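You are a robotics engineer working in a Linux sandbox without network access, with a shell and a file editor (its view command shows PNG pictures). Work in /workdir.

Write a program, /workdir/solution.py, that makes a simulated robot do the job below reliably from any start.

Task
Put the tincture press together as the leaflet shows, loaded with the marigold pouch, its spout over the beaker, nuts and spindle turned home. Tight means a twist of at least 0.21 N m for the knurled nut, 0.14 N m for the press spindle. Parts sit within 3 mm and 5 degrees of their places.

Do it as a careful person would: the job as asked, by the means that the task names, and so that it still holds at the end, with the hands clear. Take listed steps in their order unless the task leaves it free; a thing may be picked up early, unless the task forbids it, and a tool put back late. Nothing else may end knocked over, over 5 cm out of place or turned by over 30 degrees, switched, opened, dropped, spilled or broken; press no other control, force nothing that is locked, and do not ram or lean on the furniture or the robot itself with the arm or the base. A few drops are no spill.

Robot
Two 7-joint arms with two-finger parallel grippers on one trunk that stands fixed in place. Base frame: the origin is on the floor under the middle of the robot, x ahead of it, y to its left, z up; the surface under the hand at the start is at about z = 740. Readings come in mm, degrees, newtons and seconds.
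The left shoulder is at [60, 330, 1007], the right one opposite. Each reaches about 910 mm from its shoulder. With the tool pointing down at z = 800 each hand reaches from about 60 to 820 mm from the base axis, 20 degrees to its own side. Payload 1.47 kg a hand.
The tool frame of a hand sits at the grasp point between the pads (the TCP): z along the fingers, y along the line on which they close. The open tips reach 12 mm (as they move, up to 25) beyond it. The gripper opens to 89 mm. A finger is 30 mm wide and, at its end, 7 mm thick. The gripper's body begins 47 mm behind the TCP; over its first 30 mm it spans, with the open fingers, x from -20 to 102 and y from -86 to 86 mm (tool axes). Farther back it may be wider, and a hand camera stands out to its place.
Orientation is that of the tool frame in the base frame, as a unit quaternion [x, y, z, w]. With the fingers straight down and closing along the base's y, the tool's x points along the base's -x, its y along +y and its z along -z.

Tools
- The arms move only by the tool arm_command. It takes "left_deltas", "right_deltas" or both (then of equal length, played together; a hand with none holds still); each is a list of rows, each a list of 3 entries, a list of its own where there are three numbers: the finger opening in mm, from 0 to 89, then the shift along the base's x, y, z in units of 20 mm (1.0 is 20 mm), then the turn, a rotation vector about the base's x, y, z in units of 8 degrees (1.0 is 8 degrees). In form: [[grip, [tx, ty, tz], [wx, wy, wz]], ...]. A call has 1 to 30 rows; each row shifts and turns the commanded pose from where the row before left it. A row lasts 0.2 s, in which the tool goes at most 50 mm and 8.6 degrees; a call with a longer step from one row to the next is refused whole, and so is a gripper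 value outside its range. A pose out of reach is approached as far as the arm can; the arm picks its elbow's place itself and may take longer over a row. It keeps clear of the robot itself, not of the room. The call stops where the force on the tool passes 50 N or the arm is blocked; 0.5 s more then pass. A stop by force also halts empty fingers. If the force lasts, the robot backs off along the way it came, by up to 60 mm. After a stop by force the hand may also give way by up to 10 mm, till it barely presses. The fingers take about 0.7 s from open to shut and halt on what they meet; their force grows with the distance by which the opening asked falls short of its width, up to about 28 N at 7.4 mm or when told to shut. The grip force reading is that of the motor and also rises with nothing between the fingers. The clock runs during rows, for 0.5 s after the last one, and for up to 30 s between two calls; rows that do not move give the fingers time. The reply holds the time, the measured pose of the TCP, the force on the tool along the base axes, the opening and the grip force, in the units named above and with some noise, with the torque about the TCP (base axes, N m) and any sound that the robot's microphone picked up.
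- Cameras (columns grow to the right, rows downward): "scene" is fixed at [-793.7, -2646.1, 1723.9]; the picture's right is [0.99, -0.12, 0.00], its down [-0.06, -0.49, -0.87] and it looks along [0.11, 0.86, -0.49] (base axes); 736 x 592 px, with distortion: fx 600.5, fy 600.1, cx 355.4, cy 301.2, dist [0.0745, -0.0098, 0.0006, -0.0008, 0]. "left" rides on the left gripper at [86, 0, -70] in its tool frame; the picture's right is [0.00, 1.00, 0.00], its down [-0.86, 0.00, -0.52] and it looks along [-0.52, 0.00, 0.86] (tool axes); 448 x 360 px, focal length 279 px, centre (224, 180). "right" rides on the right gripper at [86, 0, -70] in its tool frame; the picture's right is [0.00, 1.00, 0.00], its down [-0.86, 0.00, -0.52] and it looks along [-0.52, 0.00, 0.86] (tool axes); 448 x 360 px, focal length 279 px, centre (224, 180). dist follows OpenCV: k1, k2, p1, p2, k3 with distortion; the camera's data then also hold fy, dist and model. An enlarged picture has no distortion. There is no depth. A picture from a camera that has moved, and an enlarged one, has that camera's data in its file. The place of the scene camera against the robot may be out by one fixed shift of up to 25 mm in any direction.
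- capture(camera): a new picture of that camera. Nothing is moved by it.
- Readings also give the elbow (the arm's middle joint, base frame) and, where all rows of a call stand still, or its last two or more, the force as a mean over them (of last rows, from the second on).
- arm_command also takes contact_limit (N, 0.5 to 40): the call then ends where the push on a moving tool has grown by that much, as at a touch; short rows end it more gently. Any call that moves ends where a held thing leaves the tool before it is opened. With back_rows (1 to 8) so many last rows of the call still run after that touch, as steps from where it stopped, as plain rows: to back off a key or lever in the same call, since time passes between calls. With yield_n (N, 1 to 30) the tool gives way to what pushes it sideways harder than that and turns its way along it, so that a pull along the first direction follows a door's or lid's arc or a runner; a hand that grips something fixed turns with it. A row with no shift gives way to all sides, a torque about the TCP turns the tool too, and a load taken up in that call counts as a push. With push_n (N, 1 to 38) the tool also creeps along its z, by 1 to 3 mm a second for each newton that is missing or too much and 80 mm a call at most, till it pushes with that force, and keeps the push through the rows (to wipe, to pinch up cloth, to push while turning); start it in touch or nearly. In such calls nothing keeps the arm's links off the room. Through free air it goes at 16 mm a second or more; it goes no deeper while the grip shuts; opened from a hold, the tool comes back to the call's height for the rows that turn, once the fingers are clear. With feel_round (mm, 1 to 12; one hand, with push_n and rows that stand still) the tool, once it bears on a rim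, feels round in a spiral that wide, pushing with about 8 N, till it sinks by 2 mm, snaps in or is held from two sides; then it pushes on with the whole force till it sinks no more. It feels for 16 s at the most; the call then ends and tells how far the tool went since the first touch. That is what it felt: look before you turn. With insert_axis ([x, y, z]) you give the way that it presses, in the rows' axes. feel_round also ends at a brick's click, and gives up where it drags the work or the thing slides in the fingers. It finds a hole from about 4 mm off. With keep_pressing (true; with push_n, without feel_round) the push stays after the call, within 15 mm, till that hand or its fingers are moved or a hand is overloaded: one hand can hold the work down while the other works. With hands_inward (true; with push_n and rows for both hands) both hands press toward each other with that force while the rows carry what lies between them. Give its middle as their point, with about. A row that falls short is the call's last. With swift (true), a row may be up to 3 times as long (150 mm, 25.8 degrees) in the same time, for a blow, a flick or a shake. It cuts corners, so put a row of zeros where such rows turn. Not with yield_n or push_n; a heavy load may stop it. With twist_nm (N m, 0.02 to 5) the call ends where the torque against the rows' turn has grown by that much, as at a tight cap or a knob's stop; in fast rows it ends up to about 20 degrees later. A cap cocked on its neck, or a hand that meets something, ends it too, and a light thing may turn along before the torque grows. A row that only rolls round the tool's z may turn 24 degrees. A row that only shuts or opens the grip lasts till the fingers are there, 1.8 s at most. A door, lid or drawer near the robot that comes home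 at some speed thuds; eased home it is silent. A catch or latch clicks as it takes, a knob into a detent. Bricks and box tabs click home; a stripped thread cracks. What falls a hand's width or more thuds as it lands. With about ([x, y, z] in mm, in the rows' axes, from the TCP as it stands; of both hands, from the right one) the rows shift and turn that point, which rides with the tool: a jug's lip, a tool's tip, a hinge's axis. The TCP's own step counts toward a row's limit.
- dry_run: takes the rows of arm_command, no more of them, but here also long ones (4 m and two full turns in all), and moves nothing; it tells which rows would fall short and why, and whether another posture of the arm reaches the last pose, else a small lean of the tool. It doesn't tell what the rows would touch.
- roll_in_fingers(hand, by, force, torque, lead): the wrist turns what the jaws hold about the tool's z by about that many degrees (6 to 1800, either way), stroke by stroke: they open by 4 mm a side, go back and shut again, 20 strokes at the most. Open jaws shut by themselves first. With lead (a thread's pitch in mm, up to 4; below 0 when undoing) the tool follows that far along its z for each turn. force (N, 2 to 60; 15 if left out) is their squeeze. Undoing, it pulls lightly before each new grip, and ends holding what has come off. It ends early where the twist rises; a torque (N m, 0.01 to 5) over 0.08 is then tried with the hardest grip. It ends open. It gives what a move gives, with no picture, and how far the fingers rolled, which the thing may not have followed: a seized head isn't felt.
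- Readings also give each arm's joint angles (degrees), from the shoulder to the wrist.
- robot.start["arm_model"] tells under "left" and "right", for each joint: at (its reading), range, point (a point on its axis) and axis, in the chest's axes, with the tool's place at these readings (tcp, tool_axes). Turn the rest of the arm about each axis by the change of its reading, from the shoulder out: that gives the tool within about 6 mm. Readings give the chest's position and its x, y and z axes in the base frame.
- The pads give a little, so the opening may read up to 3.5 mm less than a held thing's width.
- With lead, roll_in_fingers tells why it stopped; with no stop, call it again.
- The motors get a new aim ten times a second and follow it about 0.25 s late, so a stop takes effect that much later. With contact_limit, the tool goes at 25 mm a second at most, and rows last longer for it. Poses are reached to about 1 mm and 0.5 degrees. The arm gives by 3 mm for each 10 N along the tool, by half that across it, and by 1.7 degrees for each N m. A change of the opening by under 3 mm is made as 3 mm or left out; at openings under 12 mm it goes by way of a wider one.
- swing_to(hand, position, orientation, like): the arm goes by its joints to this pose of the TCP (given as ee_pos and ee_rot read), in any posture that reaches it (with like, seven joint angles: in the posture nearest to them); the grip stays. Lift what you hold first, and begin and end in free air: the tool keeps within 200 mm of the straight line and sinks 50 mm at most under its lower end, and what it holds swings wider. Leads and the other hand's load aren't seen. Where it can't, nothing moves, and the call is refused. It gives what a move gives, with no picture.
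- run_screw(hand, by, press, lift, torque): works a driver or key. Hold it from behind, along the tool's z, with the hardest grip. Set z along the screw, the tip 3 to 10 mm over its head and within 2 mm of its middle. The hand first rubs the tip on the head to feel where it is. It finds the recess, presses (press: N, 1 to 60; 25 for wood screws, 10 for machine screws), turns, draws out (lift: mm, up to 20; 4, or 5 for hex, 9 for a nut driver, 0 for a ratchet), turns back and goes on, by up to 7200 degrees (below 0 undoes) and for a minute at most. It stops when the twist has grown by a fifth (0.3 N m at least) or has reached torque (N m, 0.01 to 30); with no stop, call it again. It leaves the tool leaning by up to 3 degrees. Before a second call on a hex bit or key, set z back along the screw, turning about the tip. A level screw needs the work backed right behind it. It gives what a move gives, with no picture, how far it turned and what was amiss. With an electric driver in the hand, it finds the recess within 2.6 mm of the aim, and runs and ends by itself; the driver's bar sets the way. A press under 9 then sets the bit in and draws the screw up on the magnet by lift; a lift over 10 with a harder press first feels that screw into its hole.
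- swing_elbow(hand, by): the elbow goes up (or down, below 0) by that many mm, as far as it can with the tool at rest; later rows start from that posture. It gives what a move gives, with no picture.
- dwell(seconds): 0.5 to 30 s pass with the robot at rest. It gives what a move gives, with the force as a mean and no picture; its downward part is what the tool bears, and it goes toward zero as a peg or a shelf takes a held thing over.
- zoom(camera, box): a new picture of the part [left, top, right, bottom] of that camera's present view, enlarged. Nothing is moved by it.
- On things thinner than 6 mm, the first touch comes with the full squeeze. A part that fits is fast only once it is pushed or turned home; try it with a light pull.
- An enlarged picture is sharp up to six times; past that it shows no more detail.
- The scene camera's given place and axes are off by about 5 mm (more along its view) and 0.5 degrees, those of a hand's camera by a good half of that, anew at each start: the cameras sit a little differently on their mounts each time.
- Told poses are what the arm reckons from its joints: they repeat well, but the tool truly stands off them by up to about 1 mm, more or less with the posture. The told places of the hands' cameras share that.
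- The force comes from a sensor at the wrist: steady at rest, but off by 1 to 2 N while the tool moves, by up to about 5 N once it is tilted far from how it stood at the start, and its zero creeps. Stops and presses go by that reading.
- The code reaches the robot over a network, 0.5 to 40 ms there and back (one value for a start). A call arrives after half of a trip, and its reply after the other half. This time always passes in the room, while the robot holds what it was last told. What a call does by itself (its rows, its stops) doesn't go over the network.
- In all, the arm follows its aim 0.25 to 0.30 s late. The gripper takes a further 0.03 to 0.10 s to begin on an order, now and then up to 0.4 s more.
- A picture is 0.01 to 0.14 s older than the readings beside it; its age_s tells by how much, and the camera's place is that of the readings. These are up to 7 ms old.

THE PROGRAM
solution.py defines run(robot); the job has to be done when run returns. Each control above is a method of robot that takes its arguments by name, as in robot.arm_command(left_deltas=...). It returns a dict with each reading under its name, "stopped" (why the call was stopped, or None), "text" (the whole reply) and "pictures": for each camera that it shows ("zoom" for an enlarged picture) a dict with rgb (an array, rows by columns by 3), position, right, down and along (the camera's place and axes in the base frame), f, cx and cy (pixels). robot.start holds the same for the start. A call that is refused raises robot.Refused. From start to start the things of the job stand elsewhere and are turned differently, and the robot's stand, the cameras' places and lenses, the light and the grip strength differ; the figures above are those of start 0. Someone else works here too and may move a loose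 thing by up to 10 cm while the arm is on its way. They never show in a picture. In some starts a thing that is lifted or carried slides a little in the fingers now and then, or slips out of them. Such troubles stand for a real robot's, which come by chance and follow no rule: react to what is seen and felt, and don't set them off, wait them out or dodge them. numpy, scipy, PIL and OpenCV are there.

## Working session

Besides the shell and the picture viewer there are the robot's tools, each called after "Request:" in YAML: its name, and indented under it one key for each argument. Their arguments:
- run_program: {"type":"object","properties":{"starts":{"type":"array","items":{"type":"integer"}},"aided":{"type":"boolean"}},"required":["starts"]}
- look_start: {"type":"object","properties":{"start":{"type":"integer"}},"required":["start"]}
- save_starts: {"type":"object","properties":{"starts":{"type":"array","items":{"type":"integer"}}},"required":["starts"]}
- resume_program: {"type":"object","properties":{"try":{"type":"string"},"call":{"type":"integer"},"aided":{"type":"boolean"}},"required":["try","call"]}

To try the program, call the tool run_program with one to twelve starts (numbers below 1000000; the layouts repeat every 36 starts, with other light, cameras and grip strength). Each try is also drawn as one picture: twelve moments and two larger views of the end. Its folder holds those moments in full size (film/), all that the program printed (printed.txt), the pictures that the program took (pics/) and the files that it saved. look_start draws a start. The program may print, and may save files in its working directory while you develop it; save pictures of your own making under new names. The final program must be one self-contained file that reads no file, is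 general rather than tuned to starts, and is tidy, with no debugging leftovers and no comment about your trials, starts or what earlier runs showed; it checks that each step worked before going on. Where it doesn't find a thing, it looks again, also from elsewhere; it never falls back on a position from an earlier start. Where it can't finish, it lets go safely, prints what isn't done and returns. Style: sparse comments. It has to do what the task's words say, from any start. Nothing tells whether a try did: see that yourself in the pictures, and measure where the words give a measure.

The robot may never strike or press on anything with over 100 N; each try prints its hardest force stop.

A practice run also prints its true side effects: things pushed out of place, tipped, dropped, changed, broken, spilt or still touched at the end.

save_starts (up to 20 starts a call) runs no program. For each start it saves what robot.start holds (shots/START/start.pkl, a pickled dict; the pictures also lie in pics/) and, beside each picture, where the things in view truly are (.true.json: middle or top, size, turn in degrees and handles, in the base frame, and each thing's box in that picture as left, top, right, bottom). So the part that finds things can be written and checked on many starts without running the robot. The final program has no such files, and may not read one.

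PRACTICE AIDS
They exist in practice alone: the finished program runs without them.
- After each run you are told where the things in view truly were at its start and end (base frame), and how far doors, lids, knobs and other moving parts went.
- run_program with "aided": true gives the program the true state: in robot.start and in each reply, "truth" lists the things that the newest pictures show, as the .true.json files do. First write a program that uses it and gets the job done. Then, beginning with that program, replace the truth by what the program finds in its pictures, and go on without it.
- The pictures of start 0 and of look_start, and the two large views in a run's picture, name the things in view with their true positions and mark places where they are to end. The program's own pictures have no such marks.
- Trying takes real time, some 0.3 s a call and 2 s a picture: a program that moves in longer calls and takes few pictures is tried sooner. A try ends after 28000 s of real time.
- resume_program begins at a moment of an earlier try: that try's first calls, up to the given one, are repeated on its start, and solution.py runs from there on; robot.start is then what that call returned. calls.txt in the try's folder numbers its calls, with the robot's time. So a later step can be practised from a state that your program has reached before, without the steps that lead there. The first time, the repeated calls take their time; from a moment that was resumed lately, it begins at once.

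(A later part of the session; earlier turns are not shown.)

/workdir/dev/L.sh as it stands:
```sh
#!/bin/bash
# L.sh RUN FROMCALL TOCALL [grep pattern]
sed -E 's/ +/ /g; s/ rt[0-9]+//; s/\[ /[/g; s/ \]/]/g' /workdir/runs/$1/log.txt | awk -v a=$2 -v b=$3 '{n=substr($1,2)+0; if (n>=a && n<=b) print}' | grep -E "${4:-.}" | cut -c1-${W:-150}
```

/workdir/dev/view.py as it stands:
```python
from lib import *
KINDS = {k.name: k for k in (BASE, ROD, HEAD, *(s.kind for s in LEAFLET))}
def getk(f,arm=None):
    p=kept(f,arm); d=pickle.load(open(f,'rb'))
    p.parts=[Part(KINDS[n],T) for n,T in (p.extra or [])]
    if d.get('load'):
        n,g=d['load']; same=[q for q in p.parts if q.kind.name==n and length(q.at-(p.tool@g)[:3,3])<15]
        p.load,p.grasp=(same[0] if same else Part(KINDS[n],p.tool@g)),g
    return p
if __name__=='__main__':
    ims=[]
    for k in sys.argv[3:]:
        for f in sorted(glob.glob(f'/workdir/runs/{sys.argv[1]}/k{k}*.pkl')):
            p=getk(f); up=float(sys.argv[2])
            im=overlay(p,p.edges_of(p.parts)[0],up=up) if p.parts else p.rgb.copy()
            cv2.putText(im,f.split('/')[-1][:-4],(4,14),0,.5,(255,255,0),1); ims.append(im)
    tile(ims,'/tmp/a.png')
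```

```bash
cd /workdir; ls runs | tail -20; dev/L.sh 029_start73 0 10000 'PLAN|TROUBLE|FAIL|LEFT' | head -50; W=190 dev/L.sh 029_start73 0 10000 | awk '/PLAN crossbar/{f=1} f' | head -70
```

```text
025_start37
025_start39
025_start41
025_start45
025_start49
025_start50
026_start0
026_start4
027_start0
028_start0
029_start72
029_start73
029_start75
029_start76
029_start77
029_start78
030_start75
031_start75
032_start75
033_start75
[103 67s] PLAN beaker direct 6.49 left [-60. -0. 0.] [0.11 -0. 0.] [347.42 -121.42 740.] [477.53 -29.64 753.69]
[140 126s] LEFT beaker 0.83 [0.43 0.02 0. 0. 0. -0.] ERR [-0.1 0.6 -0.6] yaw -90.0 tilt 0/0.0 true [478. -30. 754.]
[140 126s] PLAN juice pan direct 11.34 right [-8.46 -0. 0.] [90.08 -0. 0.] [428.28 212.38 740.] [557.8 -29.08 797.94]
[175 172s] LEFT juice pan 0.85 [1.23 -0.15 0. 0. 0. -0.04] ERR [1.1 1. 0.5] yaw 0.0 tilt 0/0.0 true [557.3 -30. 798.]
[175 172s] PLAN drain plate direct 29.07 left [20. -0. 0.] [-49.96 -0. 0.] [573.97 251.67 740.] [558.39 -29.03 802.48]
[210 216s] LEFT drain plate 0.9 [0.59 -0.36 -0. 0. 0. -0.] ERR [0.1 -0. -0.1] yaw 69.0 tilt 0/0.0 true [559. -30. 802.]
[210 216s] PLAN press basket direct 9.27 left [-20. 5. 0.] [-49.71 5. 0.] [714.19 319.23 740.] [559.06 -30.01 801.89]
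[243 254s] LEFT press basket 0.74 [0.46 0.36 -0. 0. 0. 0.] ERR [0.5 0. -0.4] yaw -25.0 tilt 0/0.0 true [559. -30. 802.]
[243 254s] PLAN marigold pouch direct 16.04 left [-60. 5. 0.] [-50.02 5. 0.] [529.76 371.29 740.] [559.5 -29.97 835.64]
[275 291s] LEFT marigold pouch 0.78 [-0.61 -1.12 -0. 0. 0. -0.] ERR [0.6 1.6 -0.4] yaw -118.0 tilt 0/0.0 true [557. -32. 814.]
[275 291s] PLAN pressing plate direct 20.26 left [-70. 5. 0.] [-50.1 5. 0.] [624.35 135.31 740.] [559.15 -30.27 855.49]
[307 325s] LEFT pressing plate 0.77 [-0.49 -0.15 -0. 0. 0. -0.] ERR [-0.1 0.5 -0.6] yaw 160.0 tilt 0/0.0 true [559. -30. 856.]
[307 325s] PLAN spacer tube direct 14.89 right [90. 15. 0.] [39.62 15. 0.] [587.75 -259.38 748.] [558.35 42.29 803.45]
[342 370s] LEFT spacer tube 0.71 [-0.12 -0.06 0. 0. 0. 0.] ERR [-0.1 0.8 0.4] yaw -140.0 tilt 0/0.0 true [558. 42. 803.]
[342 370s] PLAN spacer tube direct 14.36 right [70. 15. 0.] [80.08 15. -0.] [587.71 -204.12 748.] [557.85 -100.81 803.59]
[373 406s] LEFT spacer tube 0.8 [0.28 0.63 -0. 0. 0. 0.] ERR [-0.5 0.6 0.6] yaw -78.0 tilt 0/0.0 true [558. -101. 803.]
[373 406s] PLAN crossbar direct 6.27 right [-83.56 -0. 0.] [90.1 -0. 0.] [651.4 -460.7 740.] [557.16 -29.05 915.7]
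[492 546s] TROUBLE Trouble('the crossbar did not go down to its seat') [('crossbar', [555.0, -31.0, 955.0], 7)]
[501 561s] PLAN crossbar direct 6.26 right [-83.63 -0. 0.] [93.15 -0. 0.] [652.03 -460.66 740.28] [553.43 -29.01 915.87]
[619 702s] TROUBLE Trouble('the crossbar did not go down to its seat') [('crossbar', [554.0, -31.0, 955.0], 7)]
[628 718s] PLAN crossbar direct 6.27 right [-83.42 -0. 0.] [93.43 -0. 0.] [651.5 -459.45 740.16] [553.14 -28.83 915.9]
[746 859s] TROUBLE Trouble('the crossbar did not go down to its seat') [('crossbar', [554.0, -31.0, 955.0], 7)]
[755 875s] PLAN crossbar direct 6.27 right [-83.42 -0. 0.] [93.77 -0. 0.] [651.53 -458.54 740.32] [552.71 -28.87 915.92]
[878 1022s] TROUBLE Trouble('the crossbar did not go down to its seat') [('crossbar', [554.0, -31.0, 955.0], 7)]
[887 1038s] PLAN crossbar direct 6.27 right [-83.61 -0. 0.] [93.84 -0. 0.] [651.39 -457.67 740.4] [552.55 -28.93 915.96]
[1002 1176s] TROUBLE Trouble('the crossbar did not go down to its seat') [('crossbar', [554.0, -31.0, 955.0], 7)]
[1011 1192s] PLAN crossbar direct 6.28 right [-84.08 -0. 0.] [93.96 -0. 0.] [651.72 -457.15 740.25] [552.34 -28.64 916.02]
[1129 1333s] TROUBLE Trouble('the crossbar did not go down to its seat') [('crossbar', [554.0, -31.0, 955.0], 7)]
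[1129 1333s] FAIL Traceback (most recent call last):
[373 406s] PLAN crossbar direct 6.27 right [-83.56 -0. 0.] [90.1 -0. 0.] [651.4 -460.7 740.] [557.16 -29.05 915.7]
[379 409s] frame 0.54 [-3.73 0.05 0.18 0. 0. 3.05]
[383 410s] seat 0.39 [0.05 -0.38 -0.49 0. 0. -0.05] [553.5 -29.38 915.38] 
[387 418s] hover crossbar 0.86 [0.41 -0.01 0.] ERR [-0.2 0.3 0.] yaw 0.4 tilt 0/0.0 true [652. -461. 740.]
[390 422s] low 0.82 [0.44 0.44 0.] ERR [0.3 0.7 0.] yaw 0.4 tilt 0/0.0 true [652. -461. 740.]
[391 424s] grip 28.1 [0.31 0.05 -0.02] grasp [0.19 0. -0.11] y -0.16
[393 426s] load crossbar 0.83 0.83 [0.11 0.34 -0.02 -0.05 -0.27 -0.13] ERR [0.3 -0.2 0.2] yaw -0.5 tilt 0/0.2 true [652. -461. 785.]
[396 433s] still 0.68 [-3.68 0.03 0. 0. 0. -0.29]
[397 433s] load crossbar 0.84 0.84 [1.11 0.59 0.07 0.02 -0.01 -0.11] ERR [-1.3 0.1 0.7] yaw 0.1 tilt 0/0.2 true [557. -78. 976.]
[401 436s] entry [-0.16 -0.09 0.15 -0.13 -0.1 -0.17] ERR [-0.7 0.5 0.9] yaw -0.1 tilt 0/0.2 true [554. -30. 956.]
[402 439s] down True 35.75 [0.1 -0.4 1.1] [0.34 0.17]
[403 440s] stall 35.66 [0.04 -0.11 1.55] [0.09 0.06 0.01]
[407 445s] down True 35.26 [-0.2 -0.4 1.1] [-0.62 -0.39]
[408 446s] stall 35.16 [0. -0.2 1.5] [0.11 0.05 0.01]
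[412 452s] down True 34.85 [0.3 -0.2 0.5] [-0.92 0.74]
[413 453s] stall 34.66 [0.28 -0.17 1.24] [0.08 0.06 0.]
[417 458s] down True 35.65 [0.1 0.4 -0.1] [0.21 -0.92]
[418 459s] stall 35.35 [0.03 0.25 0.63] [0.02 0.07 0.]
[419 461s] down True 34.35 [0. -0.2 0.4] [0.45 -0.78]
[420 462s] stall 33.95 [-0.17 -0.25 0.69] [0.05 0.08 -0.01]
[421 463s] down True 33.25 [0.2 0. 0.1] [0.36 -0.86]
[422 464s] stall 32.55 [-0.11 -0.07 0.13] [-0.01 0.07 0.01]
[423 465s] down True 30.65 [0. -0.2 0.2] [0.65 -0.78]
[424 466s] stall 30.35 [-0.17 -0.15 0.4] [0.03 0.09 0.]
[425 468s] down True 29.85 [-0.1 0.9 0.] [0.35 -0.28]
[426 469s] stall 30.05 [-0.82 2.29 1.2] [-0.03 0.11 -0.04]
[428 471s] down True 29.75 [-0.1 0.3 0.2] [0.55 -0.28]
[429 472s] stall 29.55 [-0.32 -0.25 1.43] [0.06 0.1 -0.02]
[431 474s] down True 27.86 [0.5 -0.1 -1.5] [0.55 -0.03]
[432 475s] stall 28.26 [-0.45 -0.5 -0.06] [0.03 0.13 -0.14]
[433 477s] down True 27.86 [0.1 -0.1 -0.3] [0.37 -0.01]
[434 478s] stall 27.86 [-0.48 -0.61 1.7] [0.04 0.09 -0.01]
[436 480s] down True 28.06 [0.4 -0.1 0.2] [0.77 0.19]
[437 481s] stall 28.06 [-0.3 -0.45 1.7] [0.02 0.11 0.01]
[439 484s] down True 28.06 [0.1 0. 0.3] [0.81 0.15]
[440 485s] stall 28.06 [-0.27 -0.43 1.8] [0.03 0.09 -0.01]
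[442 487s] down True 28.06 [0.3 -0.1 0.2] [0.81 0.15]
[443 488s] stall 28.06 [-0.2 -0.41 1.82] [-0.01 0.11 -0.01]
[445 491s] down True 28.06 [0.3 0. 0.3] [0.81 0.15]
[446 492s] stall 28.06 [-0.23 -0.37 1.92] [0. 0.1 -0.03]
[448 494s] down True 28.06 [0.3 0.1 0.3] [0.81 0.15]
[449 495s] stall 28.06 [-0.24 -0.41 1.87] [-0.02 0.1 0.]
[451 498s] down True 28.06 [0.3 0. 0.2] [0.81 0.15]
[452 499s] stall 28.06 [-0.27 -0.44 1.88] [-0.05 0.1 -0.02]
[454 501s] down True 28.06 [0.3 0.1 0.2] [0.81 0.15]
[455 502s] stall 28.06 [-0.22 -0.43 1.85] [0.01 0.11 0.]
[457 505s] down True 28.06 [0.2 0. 0.1] [0.81 0.15]
[458 506s] stall 28.06 [-0.26 -0.35 1.75] [0. 0.1 0.]
[460 508s] down True 28.06 [0.3 0.1 0.2] [0.81 0.15]
[461 509s] stall 28.06 [-0.31 -0.35 1.74] [0. 0.1 0.01]
[463 512s] down True 28.06 [0. 0.2 0.2] [0.81 0.15]
[464 513s] stall 28.06 [-0.37 -0.2 1.82] [-0.02 0.1 -0.02]
[466 515s] down True 28.06 [0.2 0.2 0.2] [0.81 0.15]
[467 516s] stall 28.06 [-0.27 -0.22 1.88] [-0.03 0.1 -0.02]
[469 519s] down True 28.06 [0.1 0.2 0.3] [0.81 0.15]
[470 520s] stall 28.06 [-0.22 -0.28 1.89] [-0.05 0.12 -0.02]
[472 522s] down True 28.06 [0.4 0.2 0.2] [0.81 0.15]
[473 523s] stall 28.06 [-0.18 -0.22 2.] [-0.02 0.12 -0.01]
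[475 526s] down True 28.06 [0.4 0.1 0.2] [0.81 0.15]
[476 527s] stall 28.06 [-0.12 -0.27 1.86] [-0.03 0.14 -0.02]
[478 529s] down True 28.06 [0.5 0.3 0.2] [0.81 0.15]
[479 530s] stall 28.06 [-0.09 -0.23 1.91] [-0.03 0.12 -0.01]
[481 533s] down True 28.06 [0.4 0.2 0.4] [0.81 0.15]
[482 534s] stall 28.06 [-0.11 -0.3 2.01] [-0.02 0.14 -0.04]
[484 536s] down True 28.06 [0.3 0.1 0.3] [0.81 0.15]
[485 538s] stall 28.06 [-0.17 -0.41 1.88] [-0.01 0.13 -0.03]
[487 540s] down True 28.06 [0.3 0. 0.2] [0.81 0.15]
[488 541s] stall 28.06 [-0.13 -0.37 1.83] [0.03 0.13 -0.01]
[490 543s] down True 28.06 [0.6 0.1 0.1] [0.81 0.15]
[491 544s] stall 28.06 [-0.16 -0.32 1.87] [0.02 0.12 -0.01]
```

```bash
cd /workdir; W=190 dev/L.sh 029_start78 0 10000 'PLAN|TROUBLE|FAIL|LEFT|frame|seat|still|entry' | cut -c1-170 | head -90
```

```text
[103 67s] PLAN beaker direct 8.28 right [10. -10. 0.] [-0.01 -10. 0.] [368.3 -270.64 740.] [476.86 -29.73 754.08]
[110 86s] frame 0.73 [1.98 -1.06 -0.12 0. 0. -0.12]
[113 88s] seat 0.7 [-1.81 -0.57 -0.06 0. 0. 0.06] [477.03 -31.18 753.9] ERR [31.3 -1.3 -0.1] yaw 89.9 tilt 0/0.0 true [526. -30. 740.]
[128 105s] still 0.72 [-0.26 -0.76 0. 0. 0. -0.2]
[136 118s] entry [0.05 0.26 -0.36 -0.29 -0.09 -0.02] ERR [-0.9 -1.9 0.5] yaw -179.0 tilt 1/0.3 true [478. -29. 762.]
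[140 123s] LEFT beaker 0.78 [0.54 0.84 0. 0. 0. -0.] ERR [-0.4 -1.3 -0.1] yaw -179.0 tilt 0/0.0 true [478. -29. 754.]
[140 123s] PLAN juice pan direct 11.12 right [59.92 -0. 0.] [-90.13 -0. 0.] [380.87 196.15 740.] [559.14 -30.79 797.96]
[148 132s] frame 0.66 [-2.52 0.1 0.09 0. 0. 0.1]
[152 133s] seat 0.78 [0.02 -0.05 0.08 0. 0. -0.04] [556.64 -30.74 798.13] 
[167 156s] still 0.63 [-0. 0.01 0. 0. 0. -0.31]
[173 160s] entry [0.27 -0.39 0.19 0.09 0.28 0.26] ERR [-1.4 -0.9 0.7] yaw 1.2 tilt 0/0.3 true [558.3 -30.2 956.]
[181 177s] LEFT juice pan 0.79 [0.36 0.4 0. 0. 0. -0.17] ERR [-0.3 -0.3 0.1] yaw -0.2 tilt 0/0.0 true [557.3 -30. 798.]
[181 177s] PLAN drain plate direct 29.21 left [40. -0. 0.] [-50.24 -0. 0.] [658.88 109.5 740.] [556.99 -30.34 802.13]
[188 185s] frame 0.49 [0.29 1.34 0.16 0. 0. -0.04]
[191 187s] seat 0.79 [0.25 -0.52 -0.34 0. 0. 0.02] [557.53 -29.52 801.94] ERR [0.2 0.5 -0.1] yaw -0.3 tilt 0/0.0 true [557.3 -30. 798.]
[204 206s] still 0.48 [-0.54 0.27 0. 0. 0. -0.44]
[212 217s] entry [0.13 -0.2 0.29 0.24 -0.01 -0.05] ERR [-0.5 0.3 0.2] yaw -81.0 tilt 0/0.2 true [558. -30. 815.]
[216 223s] LEFT drain plate 0.9 [0.14 -0.44 0. 0. 0. -0.] ERR [-0.7 0.1 -0.1] yaw -81.0 tilt 0/0.0 true [558. -30. 802.]
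[216 223s] PLAN press basket direct 9.37 left [-10. 5. 0.] [-50.26 5. 0.] [754.58 263.35 740.] [557.28 -29.91 801.94]
[221 226s] frame 0.49 [-0.61 -0.28 -0.02 0. 0. -0.25]
[224 228s] seat 0.91 [-0.4 0.6 -0.69 0. 0. 0.] [556.88 -29.51 801.23] ERR [-1.1 0.5 -0.8] yaw -81.0 tilt 0/0.0 true [558. -30. 802.]
[237 244s] still 0.47 [0.43 -0.29 0. 0. 0. 0.24]
[244 254s] entry [0.45 -0.36 -0.4 0.17 0.16 0.04] ERR [-1.1 -0.1 -0.2] yaw 4.0 tilt 0/0.2 true [558. -30. 818.]
[248 260s] LEFT press basket 0.73 [0.7 -0.37 0. 0. 0. 0.] ERR [-1. -0.3 -0.8] yaw 4.0 tilt 0/0.0 true [558. -30. 802.]
[248 260s] PLAN marigold pouch direct 15.24 left [-50. 5. 0.] [-50.5 5. 0.] [588.18 192.22 740.] [557.04 -30.28 835.23]
[253 263s] frame 0.54 [0.4 -0.33 -0.09 0. 0. -0.06]
[256 265s] seat 0.78 [-0.54 0.1 0.53 0. 0. -0.] [557.17 -30.12 835.67] ERR [-0.8 -0.1 -0.3] yaw 4.0 tilt 0/0.0 true [558. -30. 802.]
[263 274s] TROUBLE Lost('the marigold pouch is not where it was') [('marigold pouch', [655.0, 118.0, 761.0], 0)]
[324 299s] PLAN marigold pouch direct 15.73 left [30. 5. 0.] [-50.57 5. 0.] [654. 117.61 740.] [557.43 -30.6 835.14]
[331 314s] frame 0.54 [0.08 0.51 0. 0. 0. 0.09]
[334 316s] seat 0.77 [-0.44 0. 0.28 0. 0. -0.] [557.23 -29.75 835.42] ERR [-0.8 0.3 -0.6] yaw 4.0 tilt 0/0.0 true [558. -30. 802.]
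[349 336s] still 0.53 [-0.71 -0.23 0. 0. 0. -0.51]
[356 344s] entry [0.06 -0.05 0.02 -0.1 0.01 -0.14] ERR [-0.8 0.2 0.4] yaw -60.0 tilt 0/0.1 true [558. -30. 868.]
[360 351s] LEFT marigold pouch 0.76 [-0.52 3.32 -0. 0. 0. -0.] ERR [-1.5 0.8 -0.6] yaw -60.0 tilt 0/0.0 true [561. -28. 814.]
[360 351s] PLAN pressing plate direct 16.29 right [50. -0. 0.] [49.52 -0. 0.] [325.67 32.8 740.] [557.51 -30.09 855.14]
[368 363s] frame 0.57 [1.64 -0.53 0.47 0. 0. 0.05]
[371 365s] seat 0.89 [-0.47 -0.16 -0.31 0. 0. -0.] [558.73 -30.36 855.3] ERR [-0.3 -0.4 -0.7] yaw 4.0 tilt 0/0.0 true [559. -30. 802.]
[386 385s] still 0.52 [-0.18 -0.5 0. 0. 0. 0.5]
[393 392s] entry [0.07 0.2 0.18 0.2 -0.06 -0.13] ERR [-0.4 -1.2 0.5] yaw 125.0 tilt 0/0.2 true [559. -29. 868.]
[397 398s] LEFT pressing plate 0.8 [1.21 0.91 -0. 0. 0. 0.] ERR [-0.2 -0.9 -0.7] yaw 125.0 tilt 0/0.0 true [559. -28. 856.]
[397 398s] PLAN spacer tube direct 14.66 right [90. 15. 0.] [39.76 15. 0.] [587.14 -259.99 748.] [558.72 42.02 803.57]
[404 406s] frame 0.57 [-0.01 0.52 0.25 0. 0. -0.29]
[407 408s] seat 0.6 [-1.47 -1.24 -0.42 0. 0. 0.] [557.61 41.32 803.4] 
[422 427s] still 0.56 [-0.97 -0.78 0. 0. 0. 0.57]
[427 431s] entry [-0.32 0.19 -0.56 0.06 -0.24 -0.15] ERR [0.2 -1.7 0.2] yaw -140.0 tilt 0/0.2 true [557. 43. 956.]
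[432 444s] LEFT spacer tube 0.74 [0.09 -0.47 0. 0. 0. -0.] ERR [-0. -1. 0.4] yaw -140.0 tilt 0/0.0 true [558. 42. 803.]
[432 444s] PLAN spacer tube direct 14.01 right [70. 15. 0.] [79.46 15. 0.] [586.76 -205.15 748.] [557.74 -101.45 803.82]
[439 452s] frame 0.57 [-3.2 0.82 -0.02 0. 0. 2.49]
[442 453s] seat 0.64 [0.08 -1.66 0.02 0. 0. 0.] [557.81 -102.22 803.82] 
[455 466s] still 0.57 [0.19 -0.54 0. 0. 0. -0.34]
[460 470s] entry [-0.04 -0.35 0.06 0.11 -0.07 -0.03] ERR [0.1 -1.3 0.3] yaw -76.0 tilt 0/0.1 true [558. -101. 957.]
[465 483s] LEFT spacer tube 0.73 [0.36 -0.11 -0. 0. 0. -0.] ERR [-0. -0.9 0.8] yaw -76.0 tilt 0/0.0 true [558. -101. 803.]
[465 483s] PLAN crossbar direct 21.99 right [102.73 10. 0.] [91.96 10. 0.] [653.1 -319.78 740.] [555.22 -28.6 915.8]
[471 486s] frame 0.51 [1.24 -1.4 0.34 0. 0. -0.61]
[475 487s] seat 0.47 [-0.17 -0.5 -1.18 0. 0. 0.16] [556.34 -30.47 914.97] 
[488 503s] still 0.53 [-6.14 -0.27 0. 0. 0. -2.78]
[493 507s] entry [0.48 -0.1 0.12 0.03 0.05 -0.09] ERR [0.8 -0.6 0.5] yaw -0.6 tilt 0/0.1 true [556. -30. 956.]
[596 636s] TROUBLE Trouble('the crossbar did not go down to its seat') [('crossbar', [559.0, -29.0, 963.0], 0)]
[605 648s] PLAN crossbar direct 20.93 right [102.64 10. 0.] [91.35 10. 0.] [655.03 -320.22 739.75] [556.5 -29.97 916.14]
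[611 651s] frame 0.52 [0.32 0.04 -0. 0. 0. -0.14]
[615 653s] seat 0.54 [-0.06 -0. -0.4 0. 0. -0.1] [556.77 -29.92 915.73] 
[628 668s] still 0.52 [-6.31 -0.25 0. 0. 0. -2.88]
[633 672s] entry [-0.28 0.09 0.05 0.22 -0.04 -0.21] ERR [0.5 -0.8 0.2] yaw -0.1 tilt 0/0.2 true [556. -29. 957.]
[719 774s] TROUBLE Trouble('the crossbar did not go down to its seat') [('crossbar', [556.0, -31.0, 955.0], 7)]
[728 786s] PLAN crossbar direct 21.27 right [102.36 10. 0.] [91.21 10. 0.] [654.59 -319.99 739.88] [556.82 -29.92 916.14]
[734 790s] frame 0.51 [-0.06 -0.16 0. 0. 0. -0.1]
[738 791s] seat 0.56 [0.72 0.18 -0.35 0. 0. -0.38] [557.48 -29.89 915.79] 
[751 806s] still 0.51 [-6.29 -0.26 0. 0. 0. -2.81]
[756 810s] entry [-0.03 0.01 0.16 0.06 0.12 -0.31] ERR [0.4 -0.9 0.3] yaw -0.6 tilt 0/0.1 true [557. -29. 957.]
[760 817s] LEFT crossbar 0.74 [0.46 0.07 -0. 0. 0. -0.45] ERR [-0.1 0.2 0.8] yaw 0.3 tilt 0/0.0 true [558. -30. 915.]
[760 817s] PLAN knurled nut direct 7.46 left [-60. -0. 0.] [-38.89 -0. 0.] [356.3 -154.75 740.] [555.37 41.91 939.64]
[767 825s] frame 0.55 [-1.34 0.1 -0.12 0. 0. -2.51]
[770 827s] seat 0.61 [-0.06 0.06 -0.4 0. 0. -0.] [557.12 42.04 939.12] 
[785 847s] still 0.46 [0.11 0.1 0. 0. 0. 0.07]
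[790 850s] entry [0.24 -0.4 0.36 -0.07 -0.01 0.07] ERR [-1. 0.6 0.4] yaw 113.0 tilt 0/0.1 true [558. 41. 957.]
[796 858s] LEFT knurled nut 0.6 [-0.04 -0.01 0. 0. 0. -0.] ERR [-0.9 0.1 1.1] yaw 114.0 tilt 0/0.0 true [558. 42. 938.]
[913 1101s] PLAN knurled nut direct 14.05 right [0. -0. 0.] [18.6 -0. 0.] [535.39 -214.16 740.] [553.66 -101.99 939.52]
[921 1112s] frame 0.53 [1.33 -1.17 -0.04 0. 0. 2.56]
[924 1114s] seat 0.55 [-0.16 -0.03 -0.82 0. 0. -0.] [558.02 -103.23 938.66] 
[939 1132s] still 0.5 [0.49 0.03 0. 0. 0. -0.51]
[945 1136s] entry [-0.51 -0.09 0.35 0.2 0.03 -0.07] ERR [0.6 -1.5 -0.1] yaw 96.0 tilt 0/0.2 true [557. -102. 957.]
[949 1142s] LEFT knurled nut 0.62 [-0.11 0.09 0. 0. 0. 0.] ERR [-0.1 -1.2 0.7] yaw 96.0 tilt 0/0.0 true [558. -102. 938.]
[1055 1376s] PLAN press spindle direct 6.9 right [0. 5. 0.] [10.34 5. 0.] [586.98 -330.33 744.] [557.91 -30.94 881.63]
[1060 1379s] frame 0.47 [-0.61 -0.33 -0.19 0. 0. -2.77]
[1063 1380s] seat 0.82 [0.12 0.29 0.06 0. 0. 1.42] [557.44 -31.06 881.49] ERR [-0.6 -1.1 0.5] yaw -1.0 tilt 0/0.0 true [558. -30. 915.]
[1076 1397s] still 0.46 [0.26 0.47 0. 0. 0. 0.36]
[1083 1402s] entry [0.34 0.42 1.04 0.09 -0.05 -0.04] ERR [-1.3 -1.6 0.5] yaw -81.0 tilt 0/0.1 true [559. -29. 945.]
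[1087 1410s] LEFT press spindle 0.46 [5.68 2.59 -0. 0. 0. -0.] ERR [3.6 0.4 3.5] yaw -79.0 tilt 7/0.0 true [559. -28. 878.]
[1087 1410s] TROUBLE Lost('the press spindle does not sit in its place') [('press spindle', [559.0, -28.0, 938.0], 7)]
[1271 1497s] TROUBLE Lost('no press spindle was found') [('press spindle', [559.0, -28.0, 938.0], 7)]
```

```bash
cd /workdir; W=190 dev/L.sh 029_start76 0 10000 | awk '/PLAN drain/{f=1} f' | head -70
```

```text
[177 181s] PLAN drain plate direct 26.8 left [50. -0. 0.] [-49.82 -0. 0.] [649.4 545.44 740.] [508.67 70.44 802.03]
[184 189s] frame 0.5 [0.48 0.47 0.21 0. 0. -0.01]
[187 192s] seat 0.78 [0.43 -0.37 -0.04 0. 0. 0.1] [509.58 70.54 802.2] ERR [2.3 0.5 0.2] yaw 0.3 tilt 0/0.0 true [507.3 70. 798.]
[193 200s] hover drain plate 0.93 [-0.54 -0.52 0.] ERR [-0.1 0.9 0.] yaw -3.0 tilt 0/0.0 true [649. 544. 740.]
[196 204s] low 0.92 [-0.17 -0.21 0.] ERR [-0.3 0.7 0.] yaw -3.0 tilt 0/0.0 true [649. 544. 740.]
[197 206s] grip 51.5 [-0.42 -0.11 0.] grasp [0.36 0. -0.52] y -0.23
[199 208s] load drain plate 0.9 0.9 [0.14 0.17 -0.09 -0.06 -0.1 -0.] ERR [1. 0.9 0.7] yaw -3.0 tilt 0/0.0 true [648. 544. 785.]
[201 210s] STOP stopped in row 5 (left hand): the held thing left the tool; the commanded pose is now the measured one
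[201 210s] TROUBLE Lost('the drain plate slipped from the fingers') [('drain plate', [648.0, 544.0, 791.0], 0)]
[261 235s] spotted press basket 0.83 [381.68 225.82 740.] 0.0
[261 235s] spotted drain plate 0.78 [711.57 583.12 740.] 0.0
[261 235s] spotted knurled nut 0.77 [558.44 -61.46 740.] 0.0
[261 235s] spotted pressing plate 0.74 [327.15 -73.19 740.] 0.0
[261 235s] spotted handwheel 0.72 [640.37 -111.98 740.] 9.81
[261 235s] spotted marigold pouch 0.71 [538.57 264.51 740.] 0.0
[261 235s] spotted spacer tube 0.69 [538.6 -158.35 748.] 0.0
[261 235s] spotted spacer tube 0.62 [538.49 -103.07 748.] 0.0
[261 235s] spotted press spindle 0.61 [539.02 -228.18 744.] 0.0
[261 235s] spotted knurled nut 0.53 [306.24 91.68 740.] 0.0
[321 268s] spotted crossbar 0.76 [374.86 -216.4 740.] 14.92
[321 268s] PLAN drain plate direct 32.92 left [50. 5. 0.] [-49.82 5. 0.] [711.57 583.12 740.] [509.14 70.9 802.24]
[323 272s] MISS [-0.1 -1.6 0.4] [0.02 -0.04 -0.11]
[328 275s] frame 0.5 [-0.28 1.12 -0.16 0. 0. -0.21]
[331 278s] seat 0.78 [0.48 -1.43 -0.29 0. 0. -0.01] [509.35 70.59 801.79] ERR [2.1 0.6 -0.2] yaw -0.0 tilt 0/0.0 true [507.3 70. 798.]
[337 286s] hover drain plate 0.17 [-1. 0.26 0.] ERR [62.6 39.4 -45.] yaw -3.0 tilt 0/0.0 true [648. 544. 785.]
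[337 286s] TROUBLE Lost('the drain plate is not where it was') [('drain plate', [648.0, 544.0, 791.0], 0)]
[398 315s] spotted drain plate 0.8 [710.85 582.74 740.] 0.0
[398 315s] spotted knurled nut 0.79 [558.89 -60.63 740.] 0.0
[398 315s] spotted press basket 0.78 [381.91 225.2 740.] 0.0
[398 315s] spotted pressing plate 0.73 [327.4 -72.75 740.] 0.0
[398 315s] spotted handwheel 0.72 [640.93 -111.59 740.] 9.59
[398 315s] spotted crossbar 0.72 [374.63 -218.17 740.] 14.82
[398 315s] spotted spacer tube 0.69 [539.32 -158.04 748.] 0.0
[398 315s] spotted press spindle 0.68 [539.71 -227.73 744.] 0.0
[398 315s] spotted marigold pouch 0.68 [537.94 264.28 740.] 0.0
[398 315s] spotted spacer tube 0.67 [539.29 -103.19 748.] 0.0
[398 315s] spotted knurled nut 0.64 [305.88 91.52 740.] 0.0
[398 315s] PLAN drain plate direct 32.77 left [50. 5. 0.] [-50.03 5. 0.] [710.85 582.74 740.] [508.87 72.02 802.09]
[405 329s] frame 0.5 [-0.33 -0.72 -0.38 0. 0. -0.37]
[408 331s] seat 0.77 [1.07 -0.81 0.27 0. 0. 0.57] [509.6 70.48 801.97] ERR [2.3 0.5 -0.] yaw 0.2 tilt 0/0.0 true [507.3 70. 798.]
[412 338s] hover drain plate 0.17 [-0.11 0.85 0.] ERR [62.7 39.6 -45.] yaw -3.0 tilt 0/0.0 true [648. 544. 785.]
[412 338s] TROUBLE Lost('the drain plate is not where it was') [('drain plate', [648.0, 544.0, 791.0], 0)]
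[472 364s] spotted press basket 0.83 [381.85 225.75 740.] 0.0
[472 364s] spotted drain plate 0.8 [710.99 583.34 740.] 0.0
[472 364s] spotted knurled nut 0.78 [558.95 -60.72 740.] 0.0
[472 364s] spotted pressing plate 0.73 [327.38 -72.85 740.] 0.0
[472 364s] spotted handwheel 0.73 [640.69 -111.54 740.] 9.73
[472 364s] spotted spacer tube 0.71 [539.32 -103.09 748.] 0.0
[472 364s] spotted spacer tube 0.69 [539.26 -158.2 748.] 0.0
[472 364s] spotted marigold pouch 0.66 [538.29 264.88 740.] 0.0
[472 364s] spotted press spindle 0.61 [539.6 -228.08 744.] 0.0
[472 364s] spotted knurled nut 0.6 [306.08 91.98 740.] 0.0
[533 401s] spotted crossbar 0.77 [375.29 -216.42 740.] 14.93
[533 401s] PLAN drain plate direct 32.82 left [50. 5. 0.] [-50.41 5. 0.] [710.99 583.34 740.] [508.54 71.3 801.71]
[540 409s] frame 0.47 [-0.11 -0.22 -0.01 0. 0. -0.1]
[543 411s] seat 0.78 [1.24 -0.55 0.18 0. 0. 0.61] [509.65 70.52 801.88] ERR [2.4 0.5 -0.1] yaw 0.1 tilt 0/0.0 true [507.3 70. 798.]
[547 417s] hover drain plate 0.17 [-0.36 -0.15 0.] ERR [62.6 39.2 -45.] yaw -3.0 tilt 0/0.0 true [648. 544. 785.]
[547 417s] TROUBLE Lost('the drain plate is not where it was') [('drain plate', [648.0, 544.0, 791.0], 0)]
[607 444s] spotted drain plate 0.8 [711.25 582.92 740.] 0.0
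[607 444s] spotted knurled nut 0.79 [559.08 -60.35 740.] 0.0
[607 444s] spotted pressing plate 0.79 [327.48 -72.8 740.] 0.0
[607 444s] spotted press basket 0.78 [381.78 225.36 740.] 0.0
[607 444s] spotted handwheel 0.73 [641.58 -111.13 740.] 11.44
[607 444s] spotted spacer tube 0.7 [539.49 -102.89 748.] 0.0
[607 444s] spotted crossbar 0.7 [374.39 -218.27 740.] 14.82
[607 444s] spotted marigold pouch 0.7 [538.17 264.27 740.] 0.0
[607 444s] spotted knurled nut 0.69 [305.98 91.81 740.] 0.0
[607 444s] spotted press spindle 0.68 [540.04 -227.76 744.] 0.0
[607 444s] spotted spacer tube 0.68 [539.67 -157.95 748.] 0.0
[607 444s] PLAN drain plate direct 32.87 left [50. 5. 0.] [-50.51 5. 0.] [711.25 582.92 740.] [508.42 71.08 801.7]
```

```bash
cd /workdir/dev; ls ../runs/029_start76 | grep -E "_33[0-9]_|_41[0-9]_" ; ls ../runs/029_start76 | grep -v '^k' ; grep -E "^(19[6-9]|20[0-3])\b" ../runs/029_start76/calls.txt | cut -c1-200; tail -30 ../runs/029_start76/printed.txt | cut -c1-300
```

```text
k034_331_seat.pkl
k035_331_seat.pkl
k036_337_hover.pkl
k041_412_hover.pkl
calls.txt
film
film.png
log.txt
pics
printed.txt
solution.py
state_0_103.pkl
state_1_140.pkl
state_2_177.pkl
196 204.0 s zoom
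197 205.7 s arm_command
198 208.3 s arm_command
199 208.3 s zoom
200 208.5 s dry_run
201 210.1 s arm_command
202 210.8 s arm_command
203 211.6 s arm_command
```

```bash
cd /workdir/dev; OMP_NUM_THREADS=1 python view.py 029_start76 1.5 036 041; ls ../runs/029_start76/film
```

```text
00_0s.png
01_22s.png
02_44s.png
03_81s.png
04_106s.png
05_142s.png
06_185s.png
07_232s.png
08_291s.png
09_364s.png
10_453s.png
11_552s.png
```

View /tmp/a.png

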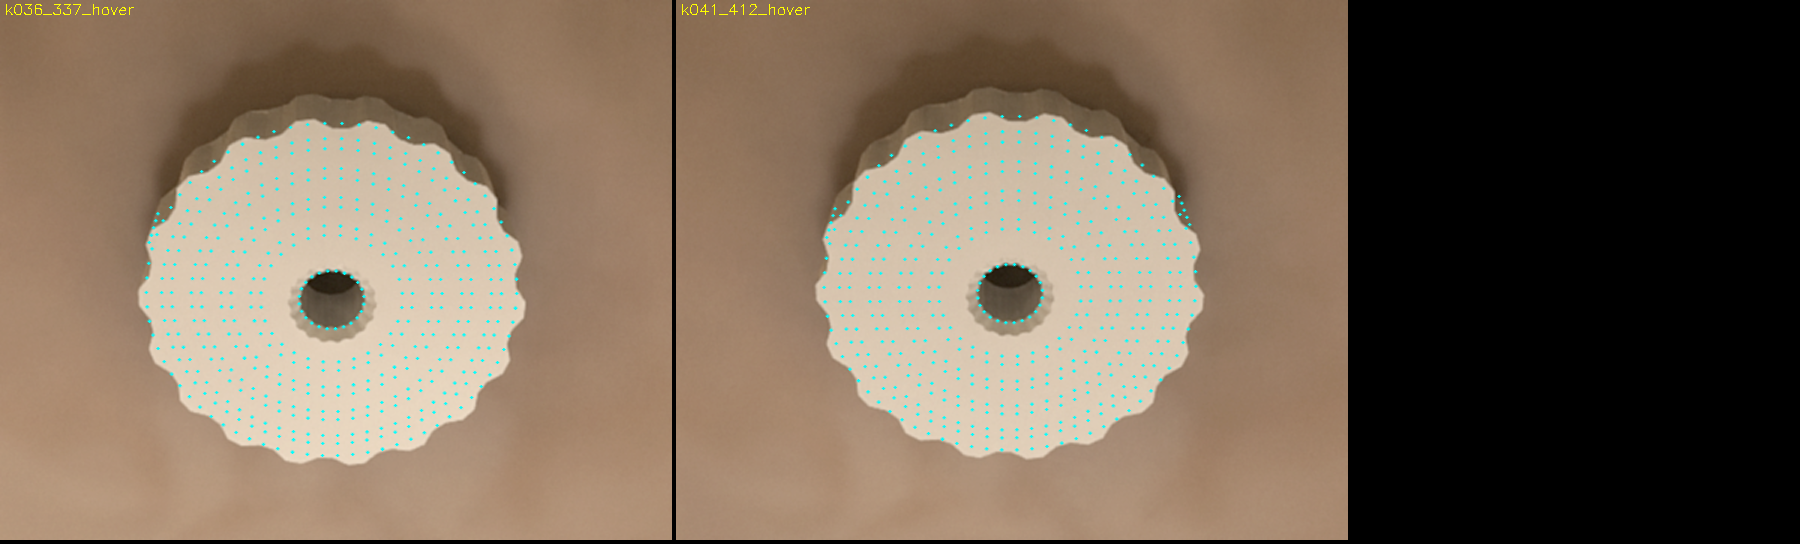

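```bash
cd /workdir; W=130 dev/L.sh 029_start78 466 545 | cut -c1-130; echo; W=130 dev/L.sh 029_start78 620 665 | cut -c1-130
```

```text
[471 486s] frame 0.51 [1.24 -1.4 0.34 0. 0. -0.61]
[475 487s] seat 0.47 [-0.17 -0.5 -1.18 0. 0. 0.16] [556.34 -30.47 914.97] 
[479 492s] hover crossbar 0.86 [1.72 -0.46 0.] ERR [-0.2 -0.2 0.] yaw -0.4 tilt 0/0.0 true [655. -320. 740.]
[482 496s] low 0.77 [0.38 0.29 -0.] ERR [0.2 0.1 -0.] yaw -0.4 tilt 0/0.0 true [655. -320. 740.]
[483 497s] grip 28.1 [-1.37 -0.3 1.84] grasp [0.05 0. 1.1] y 0.26
[485 500s] load crossbar 0.78 0.78 [-0.29 -0.33 0.12 0.03 0.07 0.03] ERR [0.4 -0.2 -0.2] yaw -0.4 tilt 0/0.2 true [655. -320. 784.
[488 503s] still 0.53 [-6.14 -0.27 0. 0. 0. -2.78]
[489 503s] load crossbar 0.78 0.78 [-0.23 -0.21 0.08 0.06 -0.13 0.01] ERR [0. -0.4 -0.5] yaw -0.6 tilt 0/0.1 true [558. -80. 977.]
[493 507s] entry [0.48 -0.1 0.12 0.03 0.05 -0.09] ERR [0.8 -0.6 0.5] yaw -0.6 tilt 0/0.1 true [556. -30. 956.]
[494 509s] down True 35.69 [0.3 0.2 1.5] [0.88 0.59]
[495 510s] stall 35.28 [-0.13 -0.47 2.87] [0.2 -0.09 0.01]
[499 516s] down True 35.39 [0.4 0.4 1.4] [-0.42 -0.31]
[500 517s] stall 35.29 [0.21 -0.27 1.85] [0.1 -0.06 0.]
[505 523s] down True 36.14 [0.1 0. 0.8] [-0.31 1.23]
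[506 524s] stall 36.18 [0.38 0.14 1.65] [-0.11 -0.09 -0.01]
[510 529s] down True 35.82 [0.3 -0.2 0.2] [1.19 -0.79]
[511 530s] stall 35.72 [-0.24 -0.08 1.49] [-0.06 -0.05 -0.03]
[515 535s] down True 35.82 [0. -0.2 0.2] [1.29 1.01]
[516 536s] stall 35.72 [-0.25 -0.3 1.48] [-0.11 -0.1 -0.04]
[520 541s] down True 36.22 [0. 0. 0.5] [-1.81 -0.49]
[521 542s] stall 36.08 [0.42 0.32 1.75] [-0.13 -0.12 0.]
[525 548s] down True 35.39 [0.4 0.8 1.5] [-0.32 -1.21]
[526 549s] stall 34.98 [-0.13 -0.37 3.01] [0.24 -0.07 0.03]
[530 554s] down True 36.42 [0. 0.1 0.5] [-0.01 2.11]
[531 555s] stall 36.28 [0.46 0.35 1.59] [-0.16 -0.11 0.]
[535 560s] down True 36.12 [0.2 0. 0.6] [2.29 0.11]
[536 561s] stall 36.08 [0.43 0.28 1.54] [-0.13 -0.09 -0.01]
[540 566s] down True 36.08 [0.1 0. 0.6] [-2.36 -1.93]
[541 568s] stall 35.98 [0.44 0.28 1.7] [-0.12 -0.13 -0.01]
[545 573s] down True 36.18 [0.5 0. 0.4] [-1.96 2.17]

[622 661s] low 0.77 [0.34 0.06 0.] ERR [0.8 0. -0.3] yaw -0.7 tilt 0/0.0 true [654. -320. 740.]
[623 662s] grip 28.1 [-1.06 -0.34 0.78] grasp [-0.25 0. -0.15] y 0.43
[625 665s] load crossbar 0.79 0.79 [0.29 -0.42 0.06 0.01 0.2 0.04] ERR [0.1 0.2 -0.3] yaw 0.4 tilt 0/0.0 true [655. -320. 785.]
[628 668s] still 0.52 [-6.31 -0.25 0. 0. 0. -2.88]
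[629 668s] load crossbar 0.79 0.79 [-0.19 -0.3 0.05 0.03 0.13 -0.03] ERR [0.7 -0.1 0.4] yaw -0.1 tilt 0/0.2 true [557. -80. 977.]
[633 672s] entry [-0.28 0.09 0.05 0.22 -0.04 -0.21] ERR [0.5 -0.8 0.2] yaw -0.1 tilt 0/0.2 true [556. -29. 957.]
[634 674s] down True 34.92 [0. 0.1 0.2] [-0.22 0.35]
[635 675s] stall 34.66 [0.35 0. 0.94] [0.01 -0.11 -0.02]
[639 680s] down True 34.63 [1.8 -0.1 -0.4] [-0.79 -1.03]
[640 682s] stall 34.75 [2.93 0. 0.34] [-0.1 -0.18 0.09]
[642 684s] down True 33.64 [0.1 -0.1 -0.4] [-0.65 -0.62]
[643 685s] stall 33.0 [0.46 -0.07 -0.17] [-0.03 -0.15 -0.01]
[644 686s] down True 31.0 [0.1 0. -0.2] [0.15 -0.56]
[645 688s] stall 30.64 [0.09 0.03 0.48] [0.06 -0.13 -0.04]
[646 689s] down True 30.58 [0. 0. -0.2] [0. -0.79]
[647 690s] stall 30.16 [0.07 0.18 0.06] [-0.02 -0.14 -0.03]
[648 691s] down True 28.82 [0.4 -0.1 0.2] [-0.15 -1.15]
[649 692s] stall 28.55 [0.25 -0.08 0.69] [0.06 -0.11 -0.02]
[650 694s] down True 28.19 [0.2 0.2 -0.2] [-0.16 -1.07]
[651 695s] stall 27.15 [0.2 0.1 -0.14] [-0.06 -0.13 -0.02]
[652 696s] down True 25.82 [0.3 0.4 -0.5] [-0.04 -1.05]
[653 697s] stall 25.16 [0.44 0.16 0.25] [-0.04 -0.08 -0.03]
[654 698s] down True 24.9 [0.2 0.2 0.8] [0.08 -0.86]
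[655 700s] stall 24.83 [0.01 -0.68 3.05] [0.19 -0.09 0.03]
[657 702s] down True 24.83 [0.9 -0.2 -0.1] [-0.31 -0.84]
[658 703s] stall 24.79 [-0.15 -0.75 2.55] [0.16 -0.12 0.01]
[660 705s] down True 24.79 [0.8 0.1 -0.1] [-0.17 -0.88]
[661 706s] stall 25.01 [0.07 -0.26 2.12] [0.15 -0.14 -0.02]
[663 709s] down True 24.75 [0.8 0.2 0.2] [0. -0.72]
[664 710s] stall 24.62 [0.24 -0.17 2.91] [0.29 -0.1 0.09]
```

```bash
cd /workdir; for r in 72 75 77 78 73; do echo == $r; W=120 dev/L.sh 029_start$r 0 1200 'PLAN|entry|down|TROUBLE' | awk '/PLAN/{if(n)print name, "downs", n, e; name=$4" "$5; n=0} /entry/{e=$0; sub(/.*ERR/,"",e)} /down/{n++} /TROUBLE/{print} END{print name, n, e}' | cut -c1-110; done
```

```text
== 72
beaker direct downs 1  [-0.6 0.8 0.9] yaw 129.0 tilt 0/0.1 true [478. -81. 763.]
juice pan downs 2  [0. 1.2 1.2] yaw 0.1 tilt 0/0.3 true [557.3 -80. 956.]
drain plate downs 2  [-1.9 -0.1 0.6] yaw -45.0 tilt 0/0.2 true [559. -79. 815.]
press basket downs 1  [0.8 0.1 1.3] yaw -13.0 tilt 0/0.1 true [559. -79. 818.]
marigold pouch downs 1  [-0.1 1.7 -0.2] yaw 76.0 tilt 0/0.1 true [558. -81. 870.]
pressing plate downs 1  [0.3 0.4 1.4] yaw 109.0 tilt 0/0.2 true [558. -79. 869.]
spacer tube downs 2  [-2.3 1. 0.7] yaw -180.0 tilt 0/0.3 true [559. -8. 957.]
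spacer tube downs 1  [-1. 0.2 0.2] yaw -78.0 tilt 0/0.4 true [558. -152. 957.]
crossbar direct downs 1  [-0.9 -0.2 1.2] yaw 0.3 tilt 0/0.0 true [558. -79. 956.]
knurled nut downs 1  [-0.2 0.7 1.3] yaw 66.0 tilt 0/0.5 true [558. -8. 955.]
knurled nut downs 1  [-1.7 0.3 0.9] yaw -1.0 tilt 0/0.2 true [558. -151. 957.]
press spindle downs 1  [-1.6 -0.7 0.9] yaw -10.0 tilt 0/0.2 true [558. -78. 943.]
handwheel direct 1  [-2.6 0.6 0.1] yaw 0.0 tilt 0/0.2 true [559. -79. 990.]
== 75
beaker direct downs 1  [-1.7 -1.5 0.3] yaw -114.0 tilt 0/0.2 true [579. -29. 763.]
juice pan downs 3  [1.3 -0.1 2.3] yaw 0.1 tilt 1/0.1 true [656.3 -29. 955.]
drain plate downs 1  [0.2 0.4 -0.5] yaw -167.0 tilt 0/0.1 true [657. -29. 816.]
press basket downs 1  [-0.5 0.6 -0.3] yaw 87.0 tilt 0/0.1 true [658. -30. 819.]
marigold pouch downs 1  [-0.7 -0.1 0.4] yaw 162.0 tilt 0/0.2 true [659. -29. 868.]
pressing plate downs 1  [-0.8 -2.1 -0.1] yaw 118.0 tilt 0/0.2 true [659. -28. 869.]
spacer tube downs 1  [-1.6 -0.3 -0.2] yaw -128.0 tilt 0/0.3 true [658. 42. 957.]
spacer tube downs 1  [-0.5 -0.7 0.7] yaw -20.0 tilt 0/0.2 true [658. -101. 957.]
crossbar direct downs 2  [0.1 -1.6 -0.1] yaw 0.4 tilt 0/0.2 true [657. -29. 956.]
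knurled nut downs 1  [-0.5 -0.1 1.1] yaw -135.0 tilt 0/0.1 true [658. 43. 956.]
knurled nut 1  [-1.3 -0.8 0.4] yaw -68.0 tilt 0/0.2 true [658. -102. 957.]
== 77
beaker direct downs 1  [0.3 -0.6 1.4] yaw -75.0 tilt 0/0.3 true [528. 71. 762.]
juice pan downs 1  [0.6 -0.4 0.4] yaw -0.1 tilt 0/0.2 true [607.3 70. 957.]
drain plate downs 1  [1.4 0.9 0.3] yaw 134.0 tilt 0/0.2 true [607. 69. 815.]
press basket downs 1  [0. -0.1 0.1] yaw 4.0 tilt 0/0.4 true [608. 69. 819.]
marigold pouch downs 1  [0.1 0.2 -0.2] yaw -106.0 tilt 0/0.4 true [609. 68. 869.]
pressing plate downs 1  [-0.3 0.2 0.] yaw -65.0 tilt 0/0.2 true [609. 68. 869.]
spacer tube downs 1  [0.2 -0.4 0.7] yaw -113.0 tilt 0/0.2 true [608. 142. 956.]
spacer tube downs 1  [0.4 0.6 -0.4] yaw -129.0 tilt 0/0.1 true [608. -2. 957.]
[396 444s] TROUBLE Lost('the crossbar slipped from the fingers') [('crossbar', [557.0, -359.0, 752.0], 0)]
crossbar direct downs 9  [0.7 -1.3 -0.8] yaw 0.3 tilt 0/0.1 true [609. 67. 958.]
knurled nut downs 1  [0.4 -0.5 0.7] yaw 38.0 tilt 0/0.3 true [608. 142. 956.]
[706 883s] TROUBLE Lost('the knurled nut is not where it was') [('knurled nut', [732.0, -72.0, 748.0], 0), ('k
knurled nut downs 1  [0.6 0.9 0.4] yaw -55.0 tilt 1/0.1 true [608. -2. 956.]
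press spindle downs 1  [0.6 0.1 0.2] yaw -120.0 tilt 1/0.1 true [608. 69. 943.]
handwheel direct 1  [1.1 0. -0.2] yaw -0.1 tilt 0/0.1 true [607. 69. 990.]
== 78
beaker direct downs 1  [-0.9 -1.9 0.5] yaw -179.0 tilt 1/0.3 true [478. -29. 762.]
juice pan downs 2  [-1.4 -0.9 0.7] yaw 1.2 tilt 0/0.3 true [558.3 -30.2 956.]
drain plate downs 1  [-0.5 0.3 0.2] yaw -81.0 tilt 0/0.2 true [558. -30. 815.]
press basket downs 1  [-1.1 -0.1 -0.2] yaw 4.0 tilt 0/0.2 true [558. -30. 818.]
[263 274s] TROUBLE Lost('the marigold pouch is not where it was') [('marigold pouch', [655.0, 118.0, 761.0], 0
marigold pouch downs 1  [-0.8 0.2 0.4] yaw -60.0 tilt 0/0.1 true [558. -30. 868.]
pressing plate downs 1  [-0.4 -1.2 0.5] yaw 125.0 tilt 0/0.2 true [559. -29. 868.]
spacer tube downs 1  [0.2 -1.7 0.2] yaw -140.0 tilt 0/0.2 true [557. 43. 956.]
spacer tube downs 1  [0.1 -1.3 0.3] yaw -76.0 tilt 0/0.1 true [558. -101. 957.]
[596 636s] TROUBLE Trouble('the crossbar did not go down to its seat') [('crossbar', [559.0, -29.0, 963.0], 0)
crossbar direct downs 22  [0.8 -0.6 0.5] yaw -0.6 tilt 0/0.1 true [556. -30. 956.]
[719 774s] TROUBLE Trouble('the crossbar did not go down to its seat') [('crossbar', [556.0, -31.0, 955.0], 7)
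crossbar direct downs 31  [0.5 -0.8 0.2] yaw -0.1 tilt 0/0.2 true [556. -29. 957.]
crossbar direct downs 1  [0.4 -0.9 0.3] yaw -0.6 tilt 0/0.1 true [557. -29. 957.]
knurled nut downs 2  [-1. 0.6 0.4] yaw 113.0 tilt 0/0.1 true [558. 41. 957.]
knurled nut downs 1  [0.6 -1.5 -0.1] yaw 96.0 tilt 0/0.2 true [557. -102. 957.]
[1087 1410s] TROUBLE Lost('the press spindle does not sit in its place') [('press spindle', [559.0, -28.0, 938
press spindle 1  [-1.3 -1.6 0.5] yaw -81.0 tilt 0/0.1 true [559. -29. 945.]
== 73
beaker direct downs 1  [-0.3 0.8 0.3] yaw -90.0 tilt 0/0.3 true [478. -30. 762.]
juice pan downs 1  [0.4 1.1 1.1] yaw -0.1 tilt 0/0.2 true [557.3 -30. 956.]
drain plate downs 1  [-0. 0.8 -0.1] yaw 70.0 tilt 0/0.4 true [559. -30. 815.]
press basket downs 1  [0.2 0.7 0.2] yaw -25.0 tilt 0/0.4 true [559. -31. 819.]
marigold pouch downs 1  [0.5 1.2 -0.3] yaw -117.0 tilt 0/0.1 true [559. -31. 869.]
pressing plate downs 1  [-0. 0.7 -0.2] yaw 160.0 tilt 0/0.1 true [559. -31. 869.]
spacer tube downs 1  [-0.5 0.8 1.2] yaw -140.0 tilt 0/0.2 true [559. 42. 956.]
spacer tube downs 1  [-0.1 0.7 1.3] yaw -78.0 tilt 0/0.2 true [558. -102. 956.]
[492 546s] TROUBLE Trouble('the crossbar did not go down to its seat') [('crossbar', [555.0, -31.0, 955.0], 7)
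crossbar direct downs 31  [-0.7 0.5 0.9] yaw -0.1 tilt 0/0.2 true [554. -30. 956.]
[619 702s] TROUBLE Trouble('the crossbar did not go down to its seat') [('crossbar', [554.0, -31.0, 955.0], 7)
crossbar direct downs 31  [-1.1 0.5 1.] yaw 0.3 tilt 0/0.2 true [554. -30. 956.]
[746 859s] TROUBLE Trouble('the crossbar did not go down to its seat') [('crossbar', [554.0, -31.0, 955.0], 7)
crossbar direct downs 31  [-1. -0.1 1.] yaw -0.4 tilt 0/0.2 true [554. -29. 957.]
[878 1022s] TROUBLE Trouble('the crossbar did not go down to its seat') [('crossbar', [554.0, -31.0, 955.0], 7
crossbar direct downs 31  [-0.7 1.2 0.1] yaw -0.3 tilt 0/0.1 true [554. -30. 956.]
[1002 1176s] TROUBLE Trouble('the crossbar did not go down to its seat') [('crossbar', [554.0, -31.0, 955.0], 
crossbar direct downs 31  [-0. 1.1 0.6] yaw -0.2 tilt 0/0.2 true [552. -30. 957.]
[1129 1333s] TROUBLE Trouble('the crossbar did not go down to its seat') [('crossbar', [554.0, -31.0, 955.0], 
crossbar direct 33  [-1.2 0.9 0.3] yaw 0.1 tilt 0/0.3 true [553. -30. 957.]
```

```bash
cd /workdir/dev; ls ../runs/029_start78 | grep -E "_47[0-9]_"; OMP_NUM_THREADS=1 python view.py 029_start78 1.3 "*_475_seat" "*_471_far"
```

```text
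k095_471_far.pkl
k096_471_far.pkl
k097_471_far.pkl
k098_475_seat.pkl
k099_475_seat.pkl
k100_475_seat.pkl
k101_475_seat.pkl
k102_479_hover.pkl
```

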